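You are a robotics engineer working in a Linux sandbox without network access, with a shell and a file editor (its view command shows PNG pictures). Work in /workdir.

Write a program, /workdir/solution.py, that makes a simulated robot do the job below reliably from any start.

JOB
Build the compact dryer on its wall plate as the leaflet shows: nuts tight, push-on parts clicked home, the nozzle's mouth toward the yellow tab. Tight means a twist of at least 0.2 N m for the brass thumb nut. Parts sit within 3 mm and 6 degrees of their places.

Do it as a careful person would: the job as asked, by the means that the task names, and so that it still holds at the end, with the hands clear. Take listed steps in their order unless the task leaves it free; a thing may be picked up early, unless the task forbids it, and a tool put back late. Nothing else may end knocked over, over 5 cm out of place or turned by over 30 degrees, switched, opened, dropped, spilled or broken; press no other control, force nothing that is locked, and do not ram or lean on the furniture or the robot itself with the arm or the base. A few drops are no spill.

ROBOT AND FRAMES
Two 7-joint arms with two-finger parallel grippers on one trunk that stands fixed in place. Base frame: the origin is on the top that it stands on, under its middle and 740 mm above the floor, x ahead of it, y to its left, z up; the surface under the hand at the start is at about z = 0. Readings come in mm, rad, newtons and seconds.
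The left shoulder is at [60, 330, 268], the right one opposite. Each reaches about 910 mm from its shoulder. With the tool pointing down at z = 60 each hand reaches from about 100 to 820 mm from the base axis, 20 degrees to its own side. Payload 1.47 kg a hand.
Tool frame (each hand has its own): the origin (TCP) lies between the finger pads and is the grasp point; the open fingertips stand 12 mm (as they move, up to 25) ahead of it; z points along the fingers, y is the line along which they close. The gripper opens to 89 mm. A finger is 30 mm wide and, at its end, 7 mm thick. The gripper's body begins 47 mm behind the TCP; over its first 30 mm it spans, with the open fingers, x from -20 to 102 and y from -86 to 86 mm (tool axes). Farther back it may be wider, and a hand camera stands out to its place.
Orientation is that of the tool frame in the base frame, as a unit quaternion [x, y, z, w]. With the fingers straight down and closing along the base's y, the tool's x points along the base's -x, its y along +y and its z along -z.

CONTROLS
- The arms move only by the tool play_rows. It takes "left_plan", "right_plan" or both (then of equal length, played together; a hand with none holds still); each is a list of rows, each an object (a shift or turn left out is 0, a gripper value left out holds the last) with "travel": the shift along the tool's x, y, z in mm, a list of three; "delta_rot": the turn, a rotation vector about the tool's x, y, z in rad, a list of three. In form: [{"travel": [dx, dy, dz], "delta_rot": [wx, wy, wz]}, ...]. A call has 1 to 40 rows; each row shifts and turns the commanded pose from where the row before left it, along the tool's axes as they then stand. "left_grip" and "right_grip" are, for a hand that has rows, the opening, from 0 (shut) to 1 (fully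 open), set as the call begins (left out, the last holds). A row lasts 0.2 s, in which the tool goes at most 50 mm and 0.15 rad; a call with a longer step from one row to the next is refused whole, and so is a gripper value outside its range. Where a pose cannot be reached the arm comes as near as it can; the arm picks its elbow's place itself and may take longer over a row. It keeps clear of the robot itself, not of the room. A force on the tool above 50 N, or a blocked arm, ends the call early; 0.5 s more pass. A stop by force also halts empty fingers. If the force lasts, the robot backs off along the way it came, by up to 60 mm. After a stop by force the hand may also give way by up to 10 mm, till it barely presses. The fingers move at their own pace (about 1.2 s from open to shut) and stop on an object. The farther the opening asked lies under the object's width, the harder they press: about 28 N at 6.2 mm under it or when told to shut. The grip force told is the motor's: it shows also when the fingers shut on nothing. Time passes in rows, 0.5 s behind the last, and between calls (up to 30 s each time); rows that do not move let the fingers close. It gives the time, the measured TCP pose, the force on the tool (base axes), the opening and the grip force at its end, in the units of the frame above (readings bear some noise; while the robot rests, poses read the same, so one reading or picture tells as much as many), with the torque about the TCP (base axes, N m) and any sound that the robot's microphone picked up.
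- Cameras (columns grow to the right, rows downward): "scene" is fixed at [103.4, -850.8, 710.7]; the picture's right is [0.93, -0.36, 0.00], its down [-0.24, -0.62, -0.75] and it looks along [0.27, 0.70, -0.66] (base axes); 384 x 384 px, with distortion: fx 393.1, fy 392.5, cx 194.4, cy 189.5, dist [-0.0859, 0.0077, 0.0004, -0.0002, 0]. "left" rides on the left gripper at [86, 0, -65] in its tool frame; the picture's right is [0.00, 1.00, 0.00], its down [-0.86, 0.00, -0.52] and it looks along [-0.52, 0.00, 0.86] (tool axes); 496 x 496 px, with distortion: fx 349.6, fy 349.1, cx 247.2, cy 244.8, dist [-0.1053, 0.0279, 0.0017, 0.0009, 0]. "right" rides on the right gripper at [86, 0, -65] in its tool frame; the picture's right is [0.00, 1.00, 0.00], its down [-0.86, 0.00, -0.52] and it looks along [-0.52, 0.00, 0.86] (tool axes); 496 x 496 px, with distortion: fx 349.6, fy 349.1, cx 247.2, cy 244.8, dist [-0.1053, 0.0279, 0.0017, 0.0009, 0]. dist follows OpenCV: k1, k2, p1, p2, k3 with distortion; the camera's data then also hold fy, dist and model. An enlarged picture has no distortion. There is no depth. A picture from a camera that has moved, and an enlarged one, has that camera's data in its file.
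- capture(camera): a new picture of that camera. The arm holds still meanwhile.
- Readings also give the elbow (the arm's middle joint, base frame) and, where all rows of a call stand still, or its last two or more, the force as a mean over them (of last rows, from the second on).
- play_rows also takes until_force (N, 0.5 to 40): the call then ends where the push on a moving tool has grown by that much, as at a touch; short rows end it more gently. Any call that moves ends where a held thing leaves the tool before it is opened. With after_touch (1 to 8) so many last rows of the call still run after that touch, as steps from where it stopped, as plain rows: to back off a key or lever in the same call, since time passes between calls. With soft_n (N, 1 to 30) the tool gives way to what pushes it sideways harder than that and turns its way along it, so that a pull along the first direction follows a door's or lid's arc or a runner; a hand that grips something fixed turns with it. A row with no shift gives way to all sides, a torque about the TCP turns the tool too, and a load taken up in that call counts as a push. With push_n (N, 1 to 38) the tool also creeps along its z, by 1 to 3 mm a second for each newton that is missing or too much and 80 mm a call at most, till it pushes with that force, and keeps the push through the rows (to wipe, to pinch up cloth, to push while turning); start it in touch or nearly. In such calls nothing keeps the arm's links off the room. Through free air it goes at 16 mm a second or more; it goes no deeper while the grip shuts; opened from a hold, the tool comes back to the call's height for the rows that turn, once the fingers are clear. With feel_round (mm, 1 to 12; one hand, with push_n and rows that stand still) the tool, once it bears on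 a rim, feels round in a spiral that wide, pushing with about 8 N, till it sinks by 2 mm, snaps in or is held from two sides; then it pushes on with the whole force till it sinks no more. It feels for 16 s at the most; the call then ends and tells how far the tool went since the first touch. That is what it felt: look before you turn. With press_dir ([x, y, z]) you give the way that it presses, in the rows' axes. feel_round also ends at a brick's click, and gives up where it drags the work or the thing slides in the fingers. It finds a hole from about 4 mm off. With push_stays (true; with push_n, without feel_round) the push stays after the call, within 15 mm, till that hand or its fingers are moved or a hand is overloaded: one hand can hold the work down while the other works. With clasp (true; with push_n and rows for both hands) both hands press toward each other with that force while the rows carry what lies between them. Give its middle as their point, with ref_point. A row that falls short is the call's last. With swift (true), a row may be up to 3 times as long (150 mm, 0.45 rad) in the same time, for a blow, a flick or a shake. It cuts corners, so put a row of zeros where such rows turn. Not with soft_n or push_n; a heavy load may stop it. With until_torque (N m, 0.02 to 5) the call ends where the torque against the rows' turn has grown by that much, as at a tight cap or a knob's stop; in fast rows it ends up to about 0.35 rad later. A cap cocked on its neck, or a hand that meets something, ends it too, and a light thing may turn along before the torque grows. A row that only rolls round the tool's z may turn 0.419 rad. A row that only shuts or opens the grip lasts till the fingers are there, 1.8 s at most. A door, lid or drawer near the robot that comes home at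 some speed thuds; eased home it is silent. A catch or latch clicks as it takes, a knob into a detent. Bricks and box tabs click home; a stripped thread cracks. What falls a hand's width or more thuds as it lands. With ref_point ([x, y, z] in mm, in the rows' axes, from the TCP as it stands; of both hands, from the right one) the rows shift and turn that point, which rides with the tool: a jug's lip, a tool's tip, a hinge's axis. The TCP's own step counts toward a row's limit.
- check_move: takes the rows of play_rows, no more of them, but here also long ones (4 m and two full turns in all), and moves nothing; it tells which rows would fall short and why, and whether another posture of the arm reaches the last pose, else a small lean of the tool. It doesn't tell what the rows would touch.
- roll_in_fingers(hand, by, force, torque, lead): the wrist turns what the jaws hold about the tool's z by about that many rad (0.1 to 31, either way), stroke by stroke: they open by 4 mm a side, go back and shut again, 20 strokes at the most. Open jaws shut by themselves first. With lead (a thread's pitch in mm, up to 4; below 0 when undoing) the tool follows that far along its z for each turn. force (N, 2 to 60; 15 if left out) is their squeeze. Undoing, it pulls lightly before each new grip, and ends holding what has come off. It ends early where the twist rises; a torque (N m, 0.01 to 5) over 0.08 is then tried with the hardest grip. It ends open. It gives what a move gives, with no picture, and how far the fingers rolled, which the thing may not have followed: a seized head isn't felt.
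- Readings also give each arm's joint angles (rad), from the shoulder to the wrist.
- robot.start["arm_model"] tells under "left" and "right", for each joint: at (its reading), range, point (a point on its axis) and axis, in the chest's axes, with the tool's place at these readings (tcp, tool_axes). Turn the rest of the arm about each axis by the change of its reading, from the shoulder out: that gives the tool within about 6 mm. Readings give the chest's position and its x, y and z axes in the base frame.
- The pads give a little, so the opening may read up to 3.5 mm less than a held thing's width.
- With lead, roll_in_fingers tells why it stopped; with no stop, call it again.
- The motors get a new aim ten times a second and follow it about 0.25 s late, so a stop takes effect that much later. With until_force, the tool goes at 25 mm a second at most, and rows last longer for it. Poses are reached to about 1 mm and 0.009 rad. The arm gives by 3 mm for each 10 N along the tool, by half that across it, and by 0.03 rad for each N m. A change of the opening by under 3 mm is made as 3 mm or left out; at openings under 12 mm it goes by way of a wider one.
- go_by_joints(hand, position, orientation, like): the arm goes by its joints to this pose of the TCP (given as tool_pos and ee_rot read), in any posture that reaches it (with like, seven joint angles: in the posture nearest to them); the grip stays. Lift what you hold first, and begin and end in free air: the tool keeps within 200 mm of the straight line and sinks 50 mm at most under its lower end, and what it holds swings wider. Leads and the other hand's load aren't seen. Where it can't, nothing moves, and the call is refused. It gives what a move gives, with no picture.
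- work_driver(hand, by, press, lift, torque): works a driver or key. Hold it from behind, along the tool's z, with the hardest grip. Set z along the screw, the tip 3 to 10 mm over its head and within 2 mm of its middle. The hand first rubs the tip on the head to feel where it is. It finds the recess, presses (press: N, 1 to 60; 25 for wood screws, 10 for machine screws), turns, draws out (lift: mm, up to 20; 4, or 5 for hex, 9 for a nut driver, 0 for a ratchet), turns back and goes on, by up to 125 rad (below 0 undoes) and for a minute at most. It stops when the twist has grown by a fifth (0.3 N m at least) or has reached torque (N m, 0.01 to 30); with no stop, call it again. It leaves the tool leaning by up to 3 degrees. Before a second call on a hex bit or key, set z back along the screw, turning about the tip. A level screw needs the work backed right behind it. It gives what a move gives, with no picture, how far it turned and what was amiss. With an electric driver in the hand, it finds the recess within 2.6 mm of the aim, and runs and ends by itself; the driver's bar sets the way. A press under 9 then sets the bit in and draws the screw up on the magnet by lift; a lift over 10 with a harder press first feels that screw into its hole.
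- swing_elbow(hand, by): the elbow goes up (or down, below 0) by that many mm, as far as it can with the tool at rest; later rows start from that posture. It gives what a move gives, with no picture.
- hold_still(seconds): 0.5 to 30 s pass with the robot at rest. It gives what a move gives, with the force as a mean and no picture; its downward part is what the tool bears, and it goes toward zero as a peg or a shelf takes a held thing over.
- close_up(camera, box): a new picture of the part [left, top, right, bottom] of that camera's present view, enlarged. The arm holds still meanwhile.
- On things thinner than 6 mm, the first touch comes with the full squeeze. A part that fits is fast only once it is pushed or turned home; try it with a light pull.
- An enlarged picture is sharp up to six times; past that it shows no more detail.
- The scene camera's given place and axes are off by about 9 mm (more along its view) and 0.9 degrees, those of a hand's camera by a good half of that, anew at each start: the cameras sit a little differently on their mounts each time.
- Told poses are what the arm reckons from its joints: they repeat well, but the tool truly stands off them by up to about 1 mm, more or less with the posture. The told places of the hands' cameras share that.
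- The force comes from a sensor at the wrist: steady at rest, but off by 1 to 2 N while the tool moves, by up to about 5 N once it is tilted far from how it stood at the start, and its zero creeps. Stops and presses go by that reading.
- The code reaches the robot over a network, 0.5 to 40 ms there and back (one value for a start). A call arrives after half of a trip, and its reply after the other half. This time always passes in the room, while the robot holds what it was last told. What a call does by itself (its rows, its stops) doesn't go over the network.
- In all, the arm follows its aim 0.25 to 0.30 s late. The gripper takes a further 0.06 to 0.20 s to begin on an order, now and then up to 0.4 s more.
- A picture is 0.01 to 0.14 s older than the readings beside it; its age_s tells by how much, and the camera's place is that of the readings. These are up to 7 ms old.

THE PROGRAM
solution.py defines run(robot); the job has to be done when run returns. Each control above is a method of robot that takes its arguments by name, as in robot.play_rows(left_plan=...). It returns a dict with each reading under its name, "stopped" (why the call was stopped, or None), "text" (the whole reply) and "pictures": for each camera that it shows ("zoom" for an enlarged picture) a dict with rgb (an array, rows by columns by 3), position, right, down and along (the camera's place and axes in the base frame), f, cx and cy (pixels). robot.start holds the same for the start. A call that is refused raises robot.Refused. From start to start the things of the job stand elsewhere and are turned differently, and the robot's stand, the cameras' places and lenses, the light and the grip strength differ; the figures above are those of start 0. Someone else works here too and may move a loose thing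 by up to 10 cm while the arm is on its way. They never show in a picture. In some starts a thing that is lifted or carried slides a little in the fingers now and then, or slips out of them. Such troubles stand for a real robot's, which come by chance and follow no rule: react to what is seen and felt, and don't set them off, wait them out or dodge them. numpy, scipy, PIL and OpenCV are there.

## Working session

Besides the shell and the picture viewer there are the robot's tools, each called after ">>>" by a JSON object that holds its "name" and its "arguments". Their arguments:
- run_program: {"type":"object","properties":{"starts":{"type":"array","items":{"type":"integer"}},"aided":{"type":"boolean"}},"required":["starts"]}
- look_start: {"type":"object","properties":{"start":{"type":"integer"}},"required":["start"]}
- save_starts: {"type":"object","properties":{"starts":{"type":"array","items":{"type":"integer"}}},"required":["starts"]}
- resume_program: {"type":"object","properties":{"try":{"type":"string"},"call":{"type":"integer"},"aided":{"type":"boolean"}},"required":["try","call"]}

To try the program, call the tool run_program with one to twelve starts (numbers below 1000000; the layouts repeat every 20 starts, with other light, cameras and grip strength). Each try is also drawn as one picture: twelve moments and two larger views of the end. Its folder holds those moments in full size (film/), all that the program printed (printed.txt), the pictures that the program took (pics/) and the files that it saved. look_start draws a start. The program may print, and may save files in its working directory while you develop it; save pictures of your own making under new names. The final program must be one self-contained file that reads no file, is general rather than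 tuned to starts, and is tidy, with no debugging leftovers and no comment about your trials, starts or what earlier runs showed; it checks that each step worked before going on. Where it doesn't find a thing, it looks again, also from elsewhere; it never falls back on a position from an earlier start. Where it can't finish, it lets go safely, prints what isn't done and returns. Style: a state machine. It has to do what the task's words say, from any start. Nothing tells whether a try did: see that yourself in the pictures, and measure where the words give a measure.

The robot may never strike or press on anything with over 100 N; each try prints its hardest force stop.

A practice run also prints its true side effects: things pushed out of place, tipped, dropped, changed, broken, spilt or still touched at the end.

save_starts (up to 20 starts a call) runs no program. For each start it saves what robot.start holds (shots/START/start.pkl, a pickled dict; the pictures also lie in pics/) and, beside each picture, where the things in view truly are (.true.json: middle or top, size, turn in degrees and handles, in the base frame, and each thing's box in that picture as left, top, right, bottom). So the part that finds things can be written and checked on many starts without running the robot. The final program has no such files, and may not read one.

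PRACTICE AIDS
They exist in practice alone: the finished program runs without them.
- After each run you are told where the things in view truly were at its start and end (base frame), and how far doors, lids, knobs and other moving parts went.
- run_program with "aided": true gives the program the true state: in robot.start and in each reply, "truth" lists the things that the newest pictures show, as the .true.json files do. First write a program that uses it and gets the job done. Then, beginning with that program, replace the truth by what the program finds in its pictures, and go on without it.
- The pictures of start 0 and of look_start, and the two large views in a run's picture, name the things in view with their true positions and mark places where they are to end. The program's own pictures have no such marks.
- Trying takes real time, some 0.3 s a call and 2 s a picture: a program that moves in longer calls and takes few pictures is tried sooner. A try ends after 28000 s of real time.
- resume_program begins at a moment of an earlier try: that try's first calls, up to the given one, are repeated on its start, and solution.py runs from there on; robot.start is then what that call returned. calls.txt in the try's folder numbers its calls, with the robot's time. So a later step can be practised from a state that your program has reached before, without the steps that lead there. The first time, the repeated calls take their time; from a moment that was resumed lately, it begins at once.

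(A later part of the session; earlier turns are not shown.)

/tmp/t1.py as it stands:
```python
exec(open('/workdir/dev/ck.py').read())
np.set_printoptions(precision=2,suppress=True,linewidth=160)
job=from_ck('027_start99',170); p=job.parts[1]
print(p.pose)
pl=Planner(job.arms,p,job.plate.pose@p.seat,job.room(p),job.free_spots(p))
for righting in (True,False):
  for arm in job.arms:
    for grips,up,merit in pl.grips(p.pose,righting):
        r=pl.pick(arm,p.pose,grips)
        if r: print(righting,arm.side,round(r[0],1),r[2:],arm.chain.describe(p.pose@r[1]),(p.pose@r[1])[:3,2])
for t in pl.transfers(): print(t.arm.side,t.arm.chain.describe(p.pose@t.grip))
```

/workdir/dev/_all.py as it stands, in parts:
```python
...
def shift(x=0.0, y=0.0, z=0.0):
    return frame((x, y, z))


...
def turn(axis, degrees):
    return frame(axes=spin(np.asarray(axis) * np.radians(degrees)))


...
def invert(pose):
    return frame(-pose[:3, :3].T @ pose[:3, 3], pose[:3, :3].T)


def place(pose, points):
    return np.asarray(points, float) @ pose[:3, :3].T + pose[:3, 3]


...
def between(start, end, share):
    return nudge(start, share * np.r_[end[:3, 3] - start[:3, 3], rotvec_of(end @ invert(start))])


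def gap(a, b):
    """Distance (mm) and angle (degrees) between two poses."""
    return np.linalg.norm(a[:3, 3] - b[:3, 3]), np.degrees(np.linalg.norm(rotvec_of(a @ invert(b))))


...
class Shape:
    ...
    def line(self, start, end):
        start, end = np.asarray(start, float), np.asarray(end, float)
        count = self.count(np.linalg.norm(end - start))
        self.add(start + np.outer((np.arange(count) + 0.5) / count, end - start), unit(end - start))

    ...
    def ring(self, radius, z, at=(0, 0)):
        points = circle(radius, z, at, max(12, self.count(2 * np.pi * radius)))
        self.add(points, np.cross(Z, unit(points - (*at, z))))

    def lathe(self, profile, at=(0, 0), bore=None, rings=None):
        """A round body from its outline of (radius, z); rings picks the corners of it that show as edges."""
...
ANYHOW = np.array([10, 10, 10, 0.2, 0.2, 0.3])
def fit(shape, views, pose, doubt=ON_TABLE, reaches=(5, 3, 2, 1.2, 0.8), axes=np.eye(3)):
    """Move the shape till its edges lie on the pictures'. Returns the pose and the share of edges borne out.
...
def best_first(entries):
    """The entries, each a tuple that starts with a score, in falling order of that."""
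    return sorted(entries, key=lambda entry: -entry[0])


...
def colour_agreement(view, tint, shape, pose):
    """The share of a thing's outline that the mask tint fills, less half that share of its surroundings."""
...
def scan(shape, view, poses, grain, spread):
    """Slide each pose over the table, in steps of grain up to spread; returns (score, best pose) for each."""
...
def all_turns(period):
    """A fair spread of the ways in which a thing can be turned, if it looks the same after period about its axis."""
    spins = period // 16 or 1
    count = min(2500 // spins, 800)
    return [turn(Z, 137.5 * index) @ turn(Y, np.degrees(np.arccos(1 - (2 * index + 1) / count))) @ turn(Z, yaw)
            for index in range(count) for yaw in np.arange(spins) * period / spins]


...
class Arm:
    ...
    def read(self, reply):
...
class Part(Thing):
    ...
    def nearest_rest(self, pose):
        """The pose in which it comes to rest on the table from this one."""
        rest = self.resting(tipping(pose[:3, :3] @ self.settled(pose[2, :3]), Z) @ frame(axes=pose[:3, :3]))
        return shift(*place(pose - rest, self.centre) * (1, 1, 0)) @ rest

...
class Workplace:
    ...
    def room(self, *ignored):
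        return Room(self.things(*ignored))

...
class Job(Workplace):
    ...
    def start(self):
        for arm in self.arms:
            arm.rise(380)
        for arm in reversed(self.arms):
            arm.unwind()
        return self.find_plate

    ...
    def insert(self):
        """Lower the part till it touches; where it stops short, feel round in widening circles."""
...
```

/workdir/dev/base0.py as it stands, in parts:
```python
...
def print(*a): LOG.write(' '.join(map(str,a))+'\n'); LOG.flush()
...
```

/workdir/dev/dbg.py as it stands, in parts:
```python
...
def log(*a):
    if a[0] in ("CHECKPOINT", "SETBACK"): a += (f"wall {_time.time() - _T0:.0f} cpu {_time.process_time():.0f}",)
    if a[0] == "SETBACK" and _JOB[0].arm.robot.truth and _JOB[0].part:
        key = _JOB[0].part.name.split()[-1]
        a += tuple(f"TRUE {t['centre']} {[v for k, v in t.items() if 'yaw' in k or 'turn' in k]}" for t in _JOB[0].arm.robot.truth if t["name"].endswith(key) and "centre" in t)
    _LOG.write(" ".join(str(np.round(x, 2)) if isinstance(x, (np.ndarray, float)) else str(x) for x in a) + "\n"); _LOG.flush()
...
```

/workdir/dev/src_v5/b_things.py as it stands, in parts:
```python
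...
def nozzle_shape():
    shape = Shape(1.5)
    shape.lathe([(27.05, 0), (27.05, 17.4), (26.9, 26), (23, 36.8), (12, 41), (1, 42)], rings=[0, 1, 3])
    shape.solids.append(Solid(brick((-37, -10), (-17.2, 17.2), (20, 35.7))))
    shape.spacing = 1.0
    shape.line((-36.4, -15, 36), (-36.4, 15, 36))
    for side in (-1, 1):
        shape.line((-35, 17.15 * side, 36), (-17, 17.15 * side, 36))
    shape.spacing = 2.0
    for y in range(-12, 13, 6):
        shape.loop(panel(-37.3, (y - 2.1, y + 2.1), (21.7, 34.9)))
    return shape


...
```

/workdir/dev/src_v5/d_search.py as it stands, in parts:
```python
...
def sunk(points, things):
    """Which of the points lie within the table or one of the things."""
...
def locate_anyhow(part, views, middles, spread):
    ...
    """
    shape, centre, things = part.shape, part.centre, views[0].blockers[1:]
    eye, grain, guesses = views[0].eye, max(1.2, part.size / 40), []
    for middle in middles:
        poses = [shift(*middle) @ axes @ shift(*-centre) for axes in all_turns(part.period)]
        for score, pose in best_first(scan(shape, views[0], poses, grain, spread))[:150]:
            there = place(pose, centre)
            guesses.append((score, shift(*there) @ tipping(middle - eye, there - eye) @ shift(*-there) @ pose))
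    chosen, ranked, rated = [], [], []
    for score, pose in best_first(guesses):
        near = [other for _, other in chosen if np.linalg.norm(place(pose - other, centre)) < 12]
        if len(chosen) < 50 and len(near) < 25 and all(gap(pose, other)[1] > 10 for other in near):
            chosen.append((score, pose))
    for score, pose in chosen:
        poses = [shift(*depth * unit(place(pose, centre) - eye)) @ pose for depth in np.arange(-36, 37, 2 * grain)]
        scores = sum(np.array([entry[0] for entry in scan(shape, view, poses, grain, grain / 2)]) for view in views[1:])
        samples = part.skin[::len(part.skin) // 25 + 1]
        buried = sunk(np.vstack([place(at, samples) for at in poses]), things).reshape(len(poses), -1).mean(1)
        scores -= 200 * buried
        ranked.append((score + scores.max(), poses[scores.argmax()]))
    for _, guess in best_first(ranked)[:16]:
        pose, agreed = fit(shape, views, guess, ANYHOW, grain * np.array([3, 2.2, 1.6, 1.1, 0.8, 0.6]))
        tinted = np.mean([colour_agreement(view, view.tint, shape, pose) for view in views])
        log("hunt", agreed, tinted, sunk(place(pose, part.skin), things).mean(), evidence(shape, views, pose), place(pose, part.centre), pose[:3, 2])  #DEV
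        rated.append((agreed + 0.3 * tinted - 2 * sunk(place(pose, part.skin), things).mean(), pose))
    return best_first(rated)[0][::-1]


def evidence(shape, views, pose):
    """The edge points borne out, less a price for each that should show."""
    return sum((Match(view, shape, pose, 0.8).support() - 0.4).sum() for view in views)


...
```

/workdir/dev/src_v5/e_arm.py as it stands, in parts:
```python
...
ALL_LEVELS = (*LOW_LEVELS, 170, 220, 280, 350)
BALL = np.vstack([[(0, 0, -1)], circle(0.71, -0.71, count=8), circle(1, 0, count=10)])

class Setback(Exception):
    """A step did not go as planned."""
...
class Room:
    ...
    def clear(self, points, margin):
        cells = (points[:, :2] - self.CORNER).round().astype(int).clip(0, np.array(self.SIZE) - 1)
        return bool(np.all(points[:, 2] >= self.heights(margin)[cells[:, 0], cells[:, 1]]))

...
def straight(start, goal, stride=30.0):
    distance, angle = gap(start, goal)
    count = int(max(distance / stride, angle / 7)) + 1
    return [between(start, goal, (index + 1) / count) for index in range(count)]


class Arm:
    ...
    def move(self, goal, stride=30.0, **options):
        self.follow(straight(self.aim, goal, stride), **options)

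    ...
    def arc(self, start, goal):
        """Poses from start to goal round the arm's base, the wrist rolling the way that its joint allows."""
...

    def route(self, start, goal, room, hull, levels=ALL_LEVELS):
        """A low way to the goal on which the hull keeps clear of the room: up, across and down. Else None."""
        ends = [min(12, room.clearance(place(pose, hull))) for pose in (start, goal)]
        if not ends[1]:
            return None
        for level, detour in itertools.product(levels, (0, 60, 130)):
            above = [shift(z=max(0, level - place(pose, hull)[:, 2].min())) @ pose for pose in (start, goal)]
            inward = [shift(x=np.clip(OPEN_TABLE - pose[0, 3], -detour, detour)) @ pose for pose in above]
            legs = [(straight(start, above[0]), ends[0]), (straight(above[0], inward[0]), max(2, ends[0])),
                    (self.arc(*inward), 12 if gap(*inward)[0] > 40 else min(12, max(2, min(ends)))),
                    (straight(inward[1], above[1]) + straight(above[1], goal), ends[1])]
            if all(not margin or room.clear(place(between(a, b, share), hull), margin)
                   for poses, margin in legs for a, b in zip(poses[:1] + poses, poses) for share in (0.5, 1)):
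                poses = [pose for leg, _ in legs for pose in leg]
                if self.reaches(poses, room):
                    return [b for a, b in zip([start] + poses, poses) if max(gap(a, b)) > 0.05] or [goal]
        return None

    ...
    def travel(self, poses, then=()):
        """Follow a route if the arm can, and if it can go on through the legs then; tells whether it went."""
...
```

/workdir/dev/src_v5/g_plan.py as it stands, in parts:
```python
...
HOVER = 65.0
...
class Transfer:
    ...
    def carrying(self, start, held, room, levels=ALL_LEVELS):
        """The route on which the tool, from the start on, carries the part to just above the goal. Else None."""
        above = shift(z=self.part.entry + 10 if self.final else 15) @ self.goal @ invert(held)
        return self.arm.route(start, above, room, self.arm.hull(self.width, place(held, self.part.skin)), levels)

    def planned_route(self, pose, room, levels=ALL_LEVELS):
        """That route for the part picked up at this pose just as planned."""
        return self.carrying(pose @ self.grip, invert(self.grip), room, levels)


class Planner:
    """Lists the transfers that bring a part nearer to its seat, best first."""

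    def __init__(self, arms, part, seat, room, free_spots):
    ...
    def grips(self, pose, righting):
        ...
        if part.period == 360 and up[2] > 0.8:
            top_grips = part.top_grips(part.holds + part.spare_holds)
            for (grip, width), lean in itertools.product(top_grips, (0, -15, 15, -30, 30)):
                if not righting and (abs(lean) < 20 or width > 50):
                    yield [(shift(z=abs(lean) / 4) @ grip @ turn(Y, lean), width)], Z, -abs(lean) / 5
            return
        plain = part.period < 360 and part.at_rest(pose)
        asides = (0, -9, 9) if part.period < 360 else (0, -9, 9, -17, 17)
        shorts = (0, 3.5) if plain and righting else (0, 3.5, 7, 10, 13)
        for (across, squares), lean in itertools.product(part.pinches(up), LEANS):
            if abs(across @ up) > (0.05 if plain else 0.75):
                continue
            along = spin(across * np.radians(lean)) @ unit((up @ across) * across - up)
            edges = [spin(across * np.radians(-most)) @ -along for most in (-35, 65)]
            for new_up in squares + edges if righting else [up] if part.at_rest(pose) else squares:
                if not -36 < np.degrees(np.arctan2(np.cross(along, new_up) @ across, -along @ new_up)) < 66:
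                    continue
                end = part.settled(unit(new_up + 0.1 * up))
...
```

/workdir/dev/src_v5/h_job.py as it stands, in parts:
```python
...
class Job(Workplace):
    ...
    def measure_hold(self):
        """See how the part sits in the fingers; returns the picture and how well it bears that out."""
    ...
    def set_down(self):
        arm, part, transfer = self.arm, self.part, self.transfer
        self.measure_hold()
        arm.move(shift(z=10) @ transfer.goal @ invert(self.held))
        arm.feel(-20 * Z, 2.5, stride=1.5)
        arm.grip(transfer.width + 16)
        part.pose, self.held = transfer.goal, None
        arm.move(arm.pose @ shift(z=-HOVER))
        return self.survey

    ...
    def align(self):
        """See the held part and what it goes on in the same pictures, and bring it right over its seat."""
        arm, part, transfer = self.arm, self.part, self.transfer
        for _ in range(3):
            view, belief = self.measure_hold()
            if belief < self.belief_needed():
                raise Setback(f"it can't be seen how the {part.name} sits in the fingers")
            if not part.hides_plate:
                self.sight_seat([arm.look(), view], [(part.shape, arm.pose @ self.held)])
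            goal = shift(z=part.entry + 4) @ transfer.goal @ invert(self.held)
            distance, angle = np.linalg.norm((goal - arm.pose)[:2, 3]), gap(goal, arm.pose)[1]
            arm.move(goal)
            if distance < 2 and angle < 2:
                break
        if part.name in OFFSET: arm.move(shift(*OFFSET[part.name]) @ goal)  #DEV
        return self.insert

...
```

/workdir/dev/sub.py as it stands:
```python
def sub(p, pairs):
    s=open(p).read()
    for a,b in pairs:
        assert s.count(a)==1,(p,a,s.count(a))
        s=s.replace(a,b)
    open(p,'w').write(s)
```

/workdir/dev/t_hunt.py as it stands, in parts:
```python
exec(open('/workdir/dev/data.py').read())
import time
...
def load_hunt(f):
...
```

View /workdir/pics/a.png

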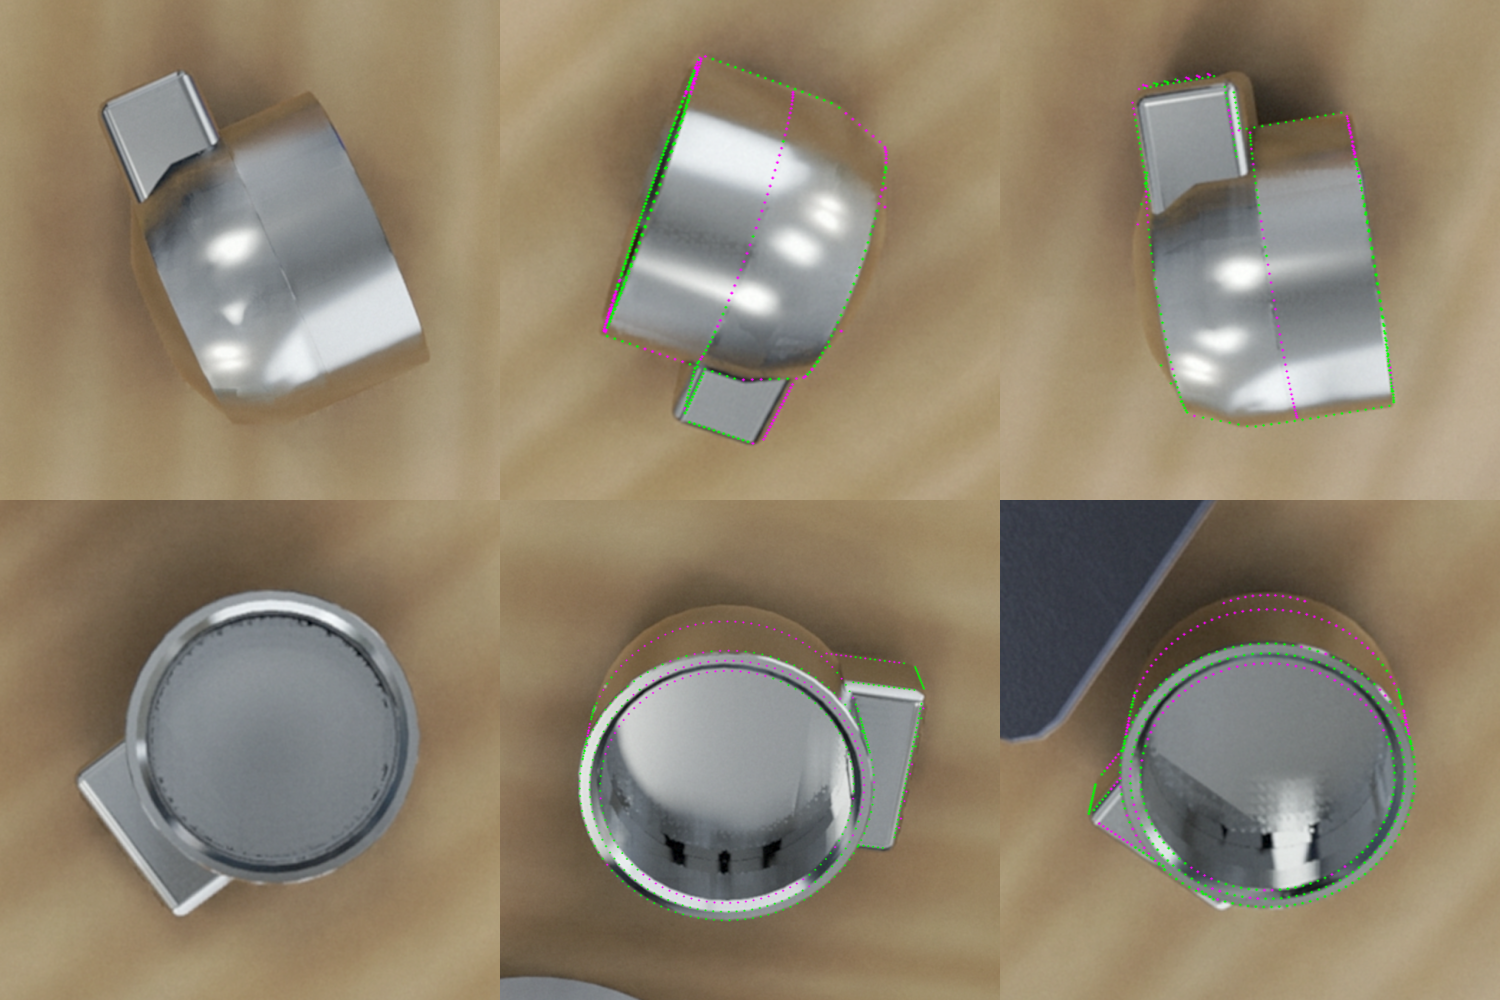

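```bash
cd /workdir; cat > /tmp/ed3.py <<'E'
import sys; sys.path.insert(0,'/workdir/dev')
from sub import sub
sub('src/b_things.py', [
("""    shape.lathe([(27.05, 0), (27.05, 17.4), (26.9, 26), (23, 36.8), (12, 41), (1, 42)], rings=[0, 1, 3])
""", """    shape.lathe([(27.05, 0), (27.05, 17.4), (26.9, 26), (23, 36.8), (12, 41), (1, 42)], rings=[0, 1, 3])
    shape.ring(25.2, 0)
"""),
("""    shape.line((-36.4, -15, 36), (-36.4, 15, 36))
    for side in (-1, 1):
        shape.line((-35, 17.15 * side, 36), (-17, 17.15 * side, 36))
""", """    for z, root in ((36, -17), (19.7, -22)):
        shape.line((-36.4, -15, z), (-36.4, 15, z))
        for y in (-17.15, 17.15):
            shape.line((-35, y, z), (root, y, z))
    for y in (-17.15, 17.15):
        shape.line((-36.6, y, 21), (-36.6, y, 35))
"""),
])
E
python3 /tmp/ed3.py; ls runs/027_start94/hunt*; (python3 dev/t_hunt.py runs/027_start94/hunt_{192,198,208,223,230}.pkl > /tmp/h1.txt &) ; python3 dev/t_hunt.py runs/027_start94/hunt_{238,277,299,326,330}.pkl; sleep 5; cat /tmp/h1.txt
```

```text
runs/027_start94/hunt_051.pkl
runs/027_start94/hunt_055.pkl
runs/027_start94/hunt_059.pkl
runs/027_start94/hunt_063.pkl
runs/027_start94/hunt_071.pkl
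runs/027_start94/hunt_075.pkl
runs/027_start94/hunt_142.pkl
runs/027_start94/hunt_146.pkl
runs/027_start94/hunt_150.pkl
runs/027_start94/hunt_154.pkl
runs/027_start94/hunt_192.pkl
runs/027_start94/hunt_198.pkl
runs/027_start94/hunt_208.pkl
runs/027_start94/hunt_223.pkl
runs/027_start94/hunt_230.pkl
runs/027_start94/hunt_238.pkl
runs/027_start94/hunt_245.pkl
runs/027_start94/hunt_249.pkl
runs/027_start94/hunt_277.pkl
runs/027_start94/hunt_299.pkl
runs/027_start94/hunt_314.pkl
runs/027_start94/hunt_326.pkl
runs/027_start94/hunt_330.pkl
027_start94/hunt_238.pkl nozzle 20 merit 0.54 err 6.5 [ 305.56 -172.28   29.61] [ 0.92  0.38 -0.06] 5s
027_start94/hunt_277.pkl nozzle 20 merit 0.56 err 6.8 [ 306.71 -174.16   30.9 ] [ 0.91  0.41 -0.04] 5s
027_start94/hunt_299.pkl nozzle 20 merit 0.54 err 7.3 [ 305.76 -172.43   30.95] [ 0.92  0.39 -0.07] 5s
027_start94/hunt_326.pkl nozzle 125 merit 0.76 err 9.3 [ 307.06 -171.53   32.31] [ 0.92  0.4  -0.03] 51s
027_start94/hunt_330.pkl nozzle 20 merit 0.55 err 4.7 [ 306.48 -174.8    28.31] [ 0.92  0.38 -0.09] 5s
027_start94/hunt_192.pkl nozzle 20 merit 0.80 err 0.6 [109.33  78.56  21.08] [ 0.1  -0.03 -0.99] 5s
027_start94/hunt_198.pkl nozzle 20 merit 0.77 err 0.8 [108.45  79.08  21.61] [-0.08  0.03 -1.  ] 5s
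027_start94/hunt_208.pkl nozzle 20 merit 0.78 err 1.9 [ 192.68 -155.02   21.02] [ 0.04 -0.01 -1.  ] 5s
027_start94/hunt_223.pkl nozzle 20 merit 0.84 err 1.7 [120.11 -56.91  19.76] [-0.07  0.04 -1.  ] 5s
027_start94/hunt_230.pkl nozzle 20 merit 0.88 err 1.8 [118.46 -39.29  21.15] [-0.02  0.04 -1.  ] 5s
```

```bash
cd /workdir; cat > /tmp/t4.py <<'E'
__name__='x'
exec(open('/workdir/dev/t_hunt.py').read())
job,part,views,middles,d=load_hunt('runs/027_start94/hunt_238.pkl')
sh=part.shape; c=np.array([303,-177,26.])
best=[]
for b in (turn(X,90),turn(X,-90)):
    for roll in (-20,0,20):
        ps=[shift(*c)@turn(Z,y)@b@turn(Z,roll)@shift(*-part.centre) for y in range(0,360,5)]
        for _,p in best_first(scan(sh,views[0],ps,1.0,6))[:6]: best.append(fit(sh,views,p,ANYHOW,(3,2,1.5,1,.8))[::-1])
a,p=best_first(best)[0]
print('true',a,[colour_agreement(v,v.tint,sh,p) for v in views],place(p,part.centre),p[2,:3],p[:3,2])
g=max(1.2,part.size/40)
print('true scan',[scan(sh,v,[p],g,2)[0][0] for v in views])
poses=[shift(*middles[0])@ax@shift(*-part.centre) for ax in all_turns(360)]
r=best_first(scan(sh,views[0],poses,g,20)); print(len(poses),[round(s) for s,_ in r[:150:15]])
near=[(i,round(s),round(gap(q,p)[1])) for i,(s,q) in enumerate(r) if gap(q,p)[1]<22]; print(near)
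print([(round(s),np.round(q[:3,2],1),np.round(q[2,:3],1)) for s,q in r[:8]])
cv2.imwrite('/workdir/pics/a.png',np.hstack([np.uint8(v.tint)*200 for v in views]))
E
python3 /tmp/t4.py
```

```text
true 0.6116737632776079 [np.float64(0.8024301904428087), np.float64(0.7515462031107045), np.float64(0.8151169829511575)] [ 303.1  -177.07   25.24] [ 0.3   0.95 -0.02] [-0.9  -0.43 -0.02]
true scan [np.float64(33.63875876801032), np.float64(35.46432195109441), np.float64(72.87405055944588)]
2486 [64, 39, 28, 25, 23, 21, 21, 20, 19, 17]
[(65, 22, 16), (68, 22, 14), (110, 19, 14), (300, 13, 13), (2167, -9, 16), (2207, -10, 15), (2305, -12, 22), (2307, -12, 21)]
[(64, array([ 0.9,  0.4, -0.1]), array([-0.1,  1. , -0.1])), (54, array([ 0.9,  0.4, -0.1]), array([-0.8,  0.5, -0.1])), (54, array([ 0.9,  0.4, -0.1]), array([-1. ,  0. , -0.1])), (53, array([ 0.9,  0.4, -0.1]), array([-0.6,  0.7, -0.1])), (51, array([ 0.9,  0.4, -0.1]), array([ 0.6, -0.7, -0.1])), (48, array([ 0.9,  0.4, -0.1]), array([-1. ,  0.3, -0.1])), (47, array([ 0.9,  0.4, -0.1]), array([ 0.8, -0.5, -0.1])), (45, array([ 0.9,  0.4, -0.1]), array([-0.4,  0.9, -0.1]))]
```

```bash
cd /workdir; cat > /tmp/ed4.py <<'E'
import sys; sys.path.insert(0,'/workdir/dev')
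from sub import sub
sub('src/d_search.py', [
("""    chosen, ranked, rated = [], [], []
""", """    chosen, ranked, rated = [], [], []
    most, most_at_one_place = (50, 25) if spread > part.size else (140, 140)
"""),
("if len(chosen) < 50 and len(near) < 25 and", "if len(chosen) < most and len(near) < most_at_one_place and"),
("best_first(ranked)[:16]:", "best_first(ranked)[:most // 3]:"),
("if spread > part.size else", "if spread > 50 else"),
])
E
python3 /tmp/ed4.py; python3 dev/t_hunt.py runs/027_start94/hunt_{238,277}.pkl & python3 dev/t_hunt.py runs/027_start94/hunt_{299,330}.pkl; wait; for d in runs/02[5-7]*/; do grep -A400 "^HUNT" $d/log.txt | grep "^HUNT\|^hunted" | paste - - | awk -v d=$d '{print d, $0}' | sed 's/  */ /g' | cut -c6-170; done | grep -v "start94.*nozzle" | grep " 20 3 \| 20 2 " | head -50
```

```text
027_start94/hunt_299.pkl nozzle 20 merit 0.76 err 2.0 [ 302.64 -178.16   24.43] [-0.9  -0.43  0.03] 14s
027_start94/hunt_238.pkl nozzle 20 merit 0.82 err 1.2 [ 302.4  -177.58   25.13] [-0.9  -0.44  0.03] 14s
027_start94/hunt_330.pkl nozzle 20 merit 0.61 err 4.4 [ 302.57 -178.25   30.23] [-0.92 -0.4   0.07] 14s
027_start94/hunt_277.pkl nozzle 20 merit 0.72 err 2.1 [ 302.11 -176.89   27.93] [-0.9  -0.43  0.03] 14s
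025_start43/ HUNT 69 capacitor [445.27 -47.5 35.73] 20 3 TRUE [[448.0, -49.0, 26.0]]	hunted capacitor 1.11 [447.86 -48.69 27.04] [-0. 0. 1.] True
025_start44/ HUNT 116 nozzle [201.22 376.11 25. ] 20 3 TRUE [[203.0, 378.0, 21.0]]	hunted nozzle 0.83 [202.9 377.1 21.52] [-0. 0.03 1. ] True
025_start44/ HUNT 124 nozzle [201.29 376.35 25. ] 20 3 TRUE [[203.0, 378.0, 21.0]]	hunted nozzle 0.84 [202.95 377.15 21. ] [-0. 0.03 1. ] True
025_start44/ HUNT 131 nozzle [198.76 378.67 25. ] 20 3 TRUE [[203.0, 378.0, 21.0]]	hunted nozzle 0.84 [202.97 377.11 20.94] [-0.01 0.03 1. ] True
025_start44/ HUNT 142 nozzle [183.43 372.1 25. ] 20 3 TRUE [[203.0, 378.0, 21.0]]	hunted nozzle 0.81 [202.94 377.17 21.38] [0. 0.01 1. ] True
025_start44/ HUNT 151 nozzle [198.68 378.38 25. ] 20 3 TRUE [[203.0, 378.0, 21.0]]	hunted nozzle 0.79 [202.98 377. 20.95] [-0.02 0.04 1. ] True
025_start48/ HUNT 111 nozzle [ 80.25 119.4 25. ] 20 3 TRUE [[178.0, 463.0, 21.0]]	hunted nozzle 0.01 [ 83.78 123.1 49.34] [-1. 0.08 0.05] False
025_start48/ HUNT 115 nozzle [173.6 463.98 25. ] 20 3 TRUE [[178.0, 463.0, 21.0]]	hunted nozzle 0.88 [177.47 463.65 21.71] [ 0.02 -0.01 1. ] True
025_start58/ HUNT 132 nozzle [ 78.82 123.65 25. ] 20 3 TRUE [[163.0, 472.0, 21.0]]	hunted nozzle 0.03 [ 83.26 105.37 61. ] [-0.99 0.12 0.12] False
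025_start58/ HUNT 136 nozzle [164.89 475.08 25. ] 20 3 TRUE [[163.0, 472.0, 21.0]]	hunted nozzle 0.81 [163.4 472.19 22.19] [ 0. -0. 1.] True
026_start63/ HUNT 48 terminal block [301.56 -77.14 29. ] 20 3 TRUE [[303.0, -78.0, 30.0]]	hunted terminal block 1.07 [302.1 -77.43 29.75] [0.07 0.71 0.7 ] False
026_start64/ HUNT 78 fan housing [ 440.59 -160.98 29.54] 20 3 TRUE [[441.0, -161.0, 30.0]]	hunted fan housing 0.78 [ 440.63 -160.87 28.77] [0. 0. 1.] True
026_start64/ HUNT 124 air filter [283.87 92.36 72.12] 20 3 TRUE [[450.0, -69.0, 9.0]]	hunted air filter 0.53 [272.66 91.56 41.3 ] [ 1. -0. -0.01] False
026_start64/ HUNT 148 cover [385.18 285.06 58. ] 20 3 TRUE [[385.0, 284.0, 58.0]]	hunted cover 0.81 [384.99 284.92 58.33] [0. 0.02 1. ] True
026_start69/ HUNT 70 timer [ 355.16 -132.41 24.48] 20 3 TRUE [[356.0, -132.0, 25.0]]	hunted timer 0.84 [ 355.81 -132.98 26.3 ] [-0.03 0.05 1. ] False
026_start72/ HUNT 52 timer [360.83 -58.3 23.54] 20 3 TRUE [[237.0, 146.0, 21.0]]	hunted timer 0.28 [357.5 -59.23 18.8 ] [ 0.59 -0.79 -0.2 ] False
026_start72/ HUNT 60 timer [237.39 146.06 20.65] 20 3 TRUE [[237.0, 146.0, 21.0]]	hunted timer 1.05 [237.27 145.97 21.57] [-0. 0. 1.] True
027_start82/ HUNT 58 timer [411.23 -34.19 31.14] 20 3 TRUE [[411.0, -36.0, 31.0]]	hunted timer 1.07 [411.33 -33.93 32.17] [-0.15 -0.55 0.82] False
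027_start82/ HUNT 110 thumb nut [487.55 61.93 9.95] 20 3 TRUE [[487.0, 61.0, 10.0], [400.0, 8.0, 80.0]]	hunted thumb nut 1.09 [486.94 61.39 11.18] [-0.01 -0.01 1. ] 
027_start89/ HUNT 118 heater [ 324.73 -106.56 24.63] 20 3 TRUE [[320.0, -319.0, 39.0]]	hunted heater 0.49 [ 319.2 -106.47 35.22] [ 0.41 -0.89 0.21] False
027_start89/ HUNT 126 heater [ 319.53 -318.31 38.73] 20 3 TRUE [[320.0, -319.0, 39.0]]	hunted heater 1.1 [ 320.86 -318.83 39.49] [-0. -0. 1.] True
027_start94/ HUNT 55 terminal block [298.67 32.78 22.48] 20 3 TRUE [[469.0, -46.0, 14.0]]	hunted terminal block 0.37 [302.14 32.28 14.73] [-0.99 -0.05 0.16] False
027_start94/ HUNT 63 terminal block [469.3 -45.73 13.6 ] 20 3 TRUE [[469.0, -46.0, 14.0]]	hunted terminal block 1.05 [468.99 -46.08 14.48] [-0.01 0. 1. ] True
027_start94/ HUNT 75 terminal block [327.07 24.04 23.22] 20 3 TRUE [[328.0, 24.0, 24.0]]	hunted terminal block 0.91 [327.16 24.03 24.4 ] [0.51 0. 0.86] False
027_start94/ HUNT 146 heater [310.68 91.09 51.36] 20 3 TRUE [[244.0, -120.0, 39.0]]	hunted heater 0.49 [303.88 80.52 49.43] [0.08 0.41 0.91] False
027_start94/ HUNT 154 heater [ 242.82 -118.35 39.75] 20 3 TRUE [[244.0, -120.0, 39.0]]	hunted heater 1.14 [ 244.48 -119.63 38.9 ] [-0. -0. 1.] True
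027_start96/ HUNT 65 timer [449.79 -82.37 21.04] 20 3 TRUE [[451.0, -82.0, 21.0]]	hunted timer 1.03 [450.02 -82.79 21.84] [0. 0. 1.] True
027_start96/ HUNT 131 heater [309.45 93.48 46.05] 20 3 TRUE [[243.0, -139.0, 39.0]]	hunted heater 0.5 [308.9 106.66 49.58] [ 0.07 0.5 -0.86] False
027_start96/ HUNT 139 heater [ 242.22 -138.94 38.69] 20 3 TRUE [[243.0, -139.0, 39.0]]	hunted heater 1.1 [ 242.2 -138.98 39.74] [ 0. -0. 1.] True
027_start97/ HUNT 62 terminal block [ 241.89 -143.59 14.27] 20 3 TRUE [[241.0, -144.0, 14.0]]	hunted terminal block 0.98 [ 241.99 -143.68 15.22] [-0.01 -0. 1. ] True
```

```bash
cd /workdir; cat > /tmp/ed5.py <<'E'
import sys; sys.path.insert(0,'/workdir/dev')
from sub import sub
sub('src/d_search.py', [
("""    for _, guess in best_first(ranked)[:most // 3]:
        pose, agreed = fit(shape, views, guess, ANYHOW, grain * np.array([3, 2.2, 1.6, 1.1, 0.8, 0.6]))
        tinted = np.mean([colour_agreement(view, view.tint, shape, pose) for view in views])
        log("hunt", agreed, tinted, sunk(place(pose, part.skin), things).mean(), evidence(shape, views, pose), place(pose, part.centre), pose[:3, 2])  #DEV
        rated.append((agreed + 0.3 * tinted - 2 * sunk(place(pose, part.skin), things).mean(), pose))
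    return best_first(rated)[0][::-1]
""", """
    def refined(guess, reaches):
        pose, agreed = fit(shape, views, guess, ANYHOW, grain * np.array(reaches))
        tinted = np.mean([colour_agreement(view, view.tint, shape, pose) for view in views])
        return agreed + 0.3 * tinted - 2 * sunk(place(pose, part.skin), things).mean(), pose

    rated = best_first(refined(guess, (3, 2.2, 1.6, 1.1, 0.8, 0.6)) for _, guess in best_first(ranked)[:most // 3])
    rated += [refined(shift(z=rise) @ pose, (1.6, 1.1, 0.8, 0.6)) for _, pose in rated[:3] for rise in (-5, -2.5, 2.5)]
    return best_first(rated)[0][::-1]
"""),
("    chosen, ranked, rated = [], [], []\n", "    chosen, ranked = [], []\n"),
])
sub('src/e_arm.py', [
("""BALL = np.vstack""", """SLIDE = 18.0  # how far a load may slide down in the fingers unnoticed
BALL = np.vstack"""),
('''        """A low way to the goal on which the hull keeps clear of the room: up, across and down. Else None."""
''', '''        """A low way to the goal on which the hull keeps clear of the room: up, across and down. Else None."""
'''),
("""            if all(not margin or room.clear(place(between(a, b, share), hull), margin)
                   for poses, margin in legs for a, b in zip(poses[:1] + poses, poses) for share in (0.5, 1)):
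""", """            if all(not margin or room.clear(place(between(a, b, share), hull), margin)
                   for poses, margin in legs for a, b in zip(poses[:1] + poses, poses) for share in (0.5, 1)):
"""),
])
sub('src/g_plan.py', [
('''        """The route on which the tool, from the start on, carries the part to just above the goal. Else None."""
        above = shift(z=self.part.entry + 10 if self.final else 15) @ self.goal @ invert(held)
        return self.arm.route(start, above, room, self.arm.hull(self.width, place(held, self.part.skin)), levels)
''', '''        """The route on which the tool, from the start on, carries the part to just above the goal. Else None.

        A leaning tool first draws back the way that it came, where the part has room for that.
        """
        above = shift(z=SLIDE + 5 + self.part.entry * self.final) @ self.goal @ invert(held)
        load = place(held, self.part.skin)
        lifted = [shift(z=4) @ start @ shift(z=-back) for back in (0, 15, 30, 45)]
        if start[2, 2] > -0.98 and all(room.clear(place(pose, self.arm.hull(self.width, load)), 2) for pose in lifted):
            onward = self.arm.route(lifted[-1], above, room, self.arm.hull(self.width, load), levels, load)
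            return onward and lifted + onward
        return self.arm.route(start, above, room, self.arm.hull(self.width, load), levels, load)
'''),
("""        shorts = (0, 3.5) if plain and righting else (0, 3.5, 7, 10, 13)
""", """        shorts = (0, 3.5) if plain and righting else (0, 3.5, 7, 10, 13, 16, 19)
"""),
])
sub('src/e_arm.py', [
('''    def route(self, start, goal, room, hull, levels=ALL_LEVELS):
        """A low way to the goal on which the hull keeps clear of the room: up, across and down. Else None."""
        ends =''', '''    def route(self, start, goal, room, width=None, load=(), levels=ALL_LEVELS):
        """A low way to the goal on which the hand and its load keep clear of the room: up, across, down. Else None."""
        hull, sag = self.hull(width, load), shift(z=8 - SLIDE if len(load) else 0)
        ends ='''),
("""            legs = [(straight(start, above[0]), ends[0]), (straight(above[0], inward[0]), max(2, ends[0])),
                    (self.arc(*inward), 12 if gap(*inward)[0] > 40 else min(12, max(2, min(ends)))),
                    (straight(inward[1], above[1]) + straight(above[1], goal), ends[1])]
            if all(not margin or room.clear(place(between(a, b, share), hull), margin)
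                   for poses, margin in legs for a, b in zip(poses[:1] + poses, poses) for share in (0.5, 1)):
""", """            across = self.arc(*inward)
            legs = [(straight(start, above[0]), ends[0]), (straight(above[0], inward[0]), max(2, ends[0])),
                    (across, 12 if gap(*inward)[0] > 40 else min(12, max(2, min(ends)))),
                    (straight(inward[1], above[1]) + straight(above[1], goal), ends[1])]
            checks = legs + [([sag @ pose for pose in across], legs[2][1])] * bool(len(load))
            if all(not margin or room.clear(place(between(a, b, share), hull), margin)
                   for poses, margin in checks for a, b in zip(poses[:1] + poses, poses) for share in (0.5, 1)):
"""),
])
E
python3 /tmp/ed5.py; grep -n "\.route(\|carrying(" src/*.py dev/drop.py dev/t_*.py | cut -c1-170
```

```text
src/g_plan.py:20:    def carrying(self, start, held, room, levels=ALL_LEVELS):
src/g_plan.py:29:            onward = self.arm.route(lifted[-1], above, room, self.arm.hull(self.width, load), levels, load)
src/g_plan.py:31:        return self.arm.route(start, above, room, self.arm.hull(self.width, load), levels, load)
src/g_plan.py:35:        return self.carrying(pose @ self.grip, invert(self.grip), room, levels)
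src/h_job.py:58:        poses = arm.route(arm.aim, goal, room, arm.hull())
src/h_job.py:441:        if not self.arm.travel(self.transfer.carrying(self.arm.aim, self.held, self.room())):
src/h_job.py:608:                if arm.travel(transfer.carrying(arm.aim, self.held, room)):
dev/drop.py:13:    if not arm.travel(arm.route(arm.aim, g, job.room(), arm.hull(job.transfer.width, place(job.held, job.part.skin)))): return
dev/t_plan.py:28:        return arm.route(arm.chain.aside,goal,room,arm.hull(60)) is not None
dev/t_rest.py:22:    def travel(arm,goal,room,then=()): return arm.route(arm.chain.aside,goal,room,arm.hull(60)) is not None
```

```bash
cd /workdir; cat > /tmp/ed6.py <<'E'
import sys; sys.path.insert(0,'/workdir/dev')
from sub import sub
sub('src/e_arm.py', [
("""        hull, sag = self.hull(width, load), shift(z=8 - SLIDE if len(load) else 0)
""", """        hull, sag = self.hull(width, load), SLIDE - 8 if len(load) else 0
"""),
("""            across = self.arc(*inward)
            legs = [(straight(start, above[0]), ends[0]), (straight(above[0], inward[0]), max(2, ends[0])),
                    (across, 12 if gap(*inward)[0] > 40 else min(12, max(2, min(ends)))),
                    (straight(inward[1], above[1]) + straight(above[1], goal), ends[1])]
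            checks = legs + [([sag @ pose for pose in across], legs[2][1])] * bool(len(load))
            if all(not margin or room.clear(place(between(a, b, share), hull), margin)
                   for poses, margin in checks for a, b in zip(poses[:1] + poses, poses) for share in (0.5, 1)):
                poses = [pose for leg, _ in legs for pose in leg]
""", """            legs = [(straight(start, above[0]), ends[0], 0), (straight(above[0], inward[0]), max(2, ends[0]), 0),
                    (self.arc(*inward), 12 if gap(*inward)[0] > 40 else min(12, max(2, min(ends))), sag),
                    (straight(inward[1], above[1]) + straight(above[1], goal), ends[1], 0)]
            if all(not margin or room.clear(place(between(a, b, share), hull) - lower * Z, margin)
                   for poses, margin, lower in legs for a, b in zip(poses[:1] + poses, poses) for share in (0.5, 1)):
                poses = [pose for leg, _, _ in legs for pose in leg]
"""),
])
sub('src/g_plan.py', [
("""        above = shift(z=SLIDE + 5 + self.part.entry * self.final) @ self.goal @ invert(held)
        load = place(held, self.part.skin)
        lifted = [shift(z=4) @ start @ shift(z=-back) for back in (0, 15, 30, 45)]
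        if start[2, 2] > -0.98 and all(room.clear(place(pose, self.arm.hull(self.width, load)), 2) for pose in lifted):
            onward = self.arm.route(lifted[-1], above, room, self.arm.hull(self.width, load), levels, load)
            return onward and lifted + onward
        return self.arm.route(start, above, room, self.arm.hull(self.width, load), levels, load)
""", """        arm, load = self.arm, place(held, self.part.skin)
        above = shift(z=SLIDE + 5 + self.part.entry * self.final) @ self.goal @ invert(held)
        drawn = [shift(z=5) @ start @ shift(z=-back) for back in np.linspace(0, HOVER, 5)]
        if start[2, 2] > -0.98 and all(room.clear(place(pose, arm.hull(self.width, load)), 2) for pose in drawn):
            onward = arm.route(drawn[-1], above, room, self.width, load, levels)
            return onward and drawn + onward
        return arm.route(start, above, room, self.width, load, levels)
"""),
])
sub('src/h_job.py', [
("poses = arm.route(arm.aim, goal, room, arm.hull())", "poses = arm.route(arm.aim, goal, room)"),
("""        if not self.arm.travel(self.transfer.carrying(self.arm.aim, self.held, self.room())):
            raise Setback(f"there is no way to carry the {self.part.name}")
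        return self.align if self.transfer.final else self.set_down
""", """        arm, room = self.arm, self.room()
        for lowest in (0, 2, 4):
            if arm.travel(self.transfer.carrying(arm.aim, self.held, room, ALL_LEVELS[lowest:])):
                return self.align if self.transfer.final else self.set_down
        raise Setback(f"there is no way to carry the {self.part.name}")
"""),
("""        part.pose, self.held = transfer.goal, None
        arm.move(arm.pose @ shift(z=-HOVER))
""", """        part.pose, self.held = part.nearest_rest(transfer.goal), None
        arm.move(arm.pose @ shift(z=-HOVER))
"""),
("""        for _ in range(3):
            view, belief = self.measure_hold()
""", """        for _ in range(4):
            view, belief = self.measure_hold()
"""),
("""            distance, angle = np.linalg.norm((goal - arm.pose)[:2, 3]), gap(goal, arm.pose)[1]
            arm.move(goal)
            if distance < 2 and angle < 2:
""", """            distance, angle = gap(goal, arm.pose)
            arm.move(goal)
            if distance < 3 and angle < 2:
"""),
])
sub('dev/drop.py', [("arm.hull(job.transfer.width, place(job.held, job.part.skin)))): return", "job.transfer.width, place(job.held, job.part.skin))): return")])
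sub('dev/t_plan.py', [("room,arm.hull(60))", "room,60)")])
sub('dev/t_rest.py', [("room,arm.hull(60))", "room,60)")])
E
python3 /tmp/ed6.py; python3 /tmp/t1.py
```

```text
[[   0.      0.89   -0.45   35.48]
 [  -0.     -0.45   -0.89 -240.52]
 [  -1.      0.      0.      8.01]
 [   0.      0.      0.      1.  ]]
False right -12.6 (np.float64(28.000000000000004), np.float64(35.0)) [117.98  95.44  31.86  35.03  -0.35   0.5 ] [ 0.51 -0.26 -0.82]
right [117.98  95.44  31.86  35.03  -0.35   0.5 ]
```

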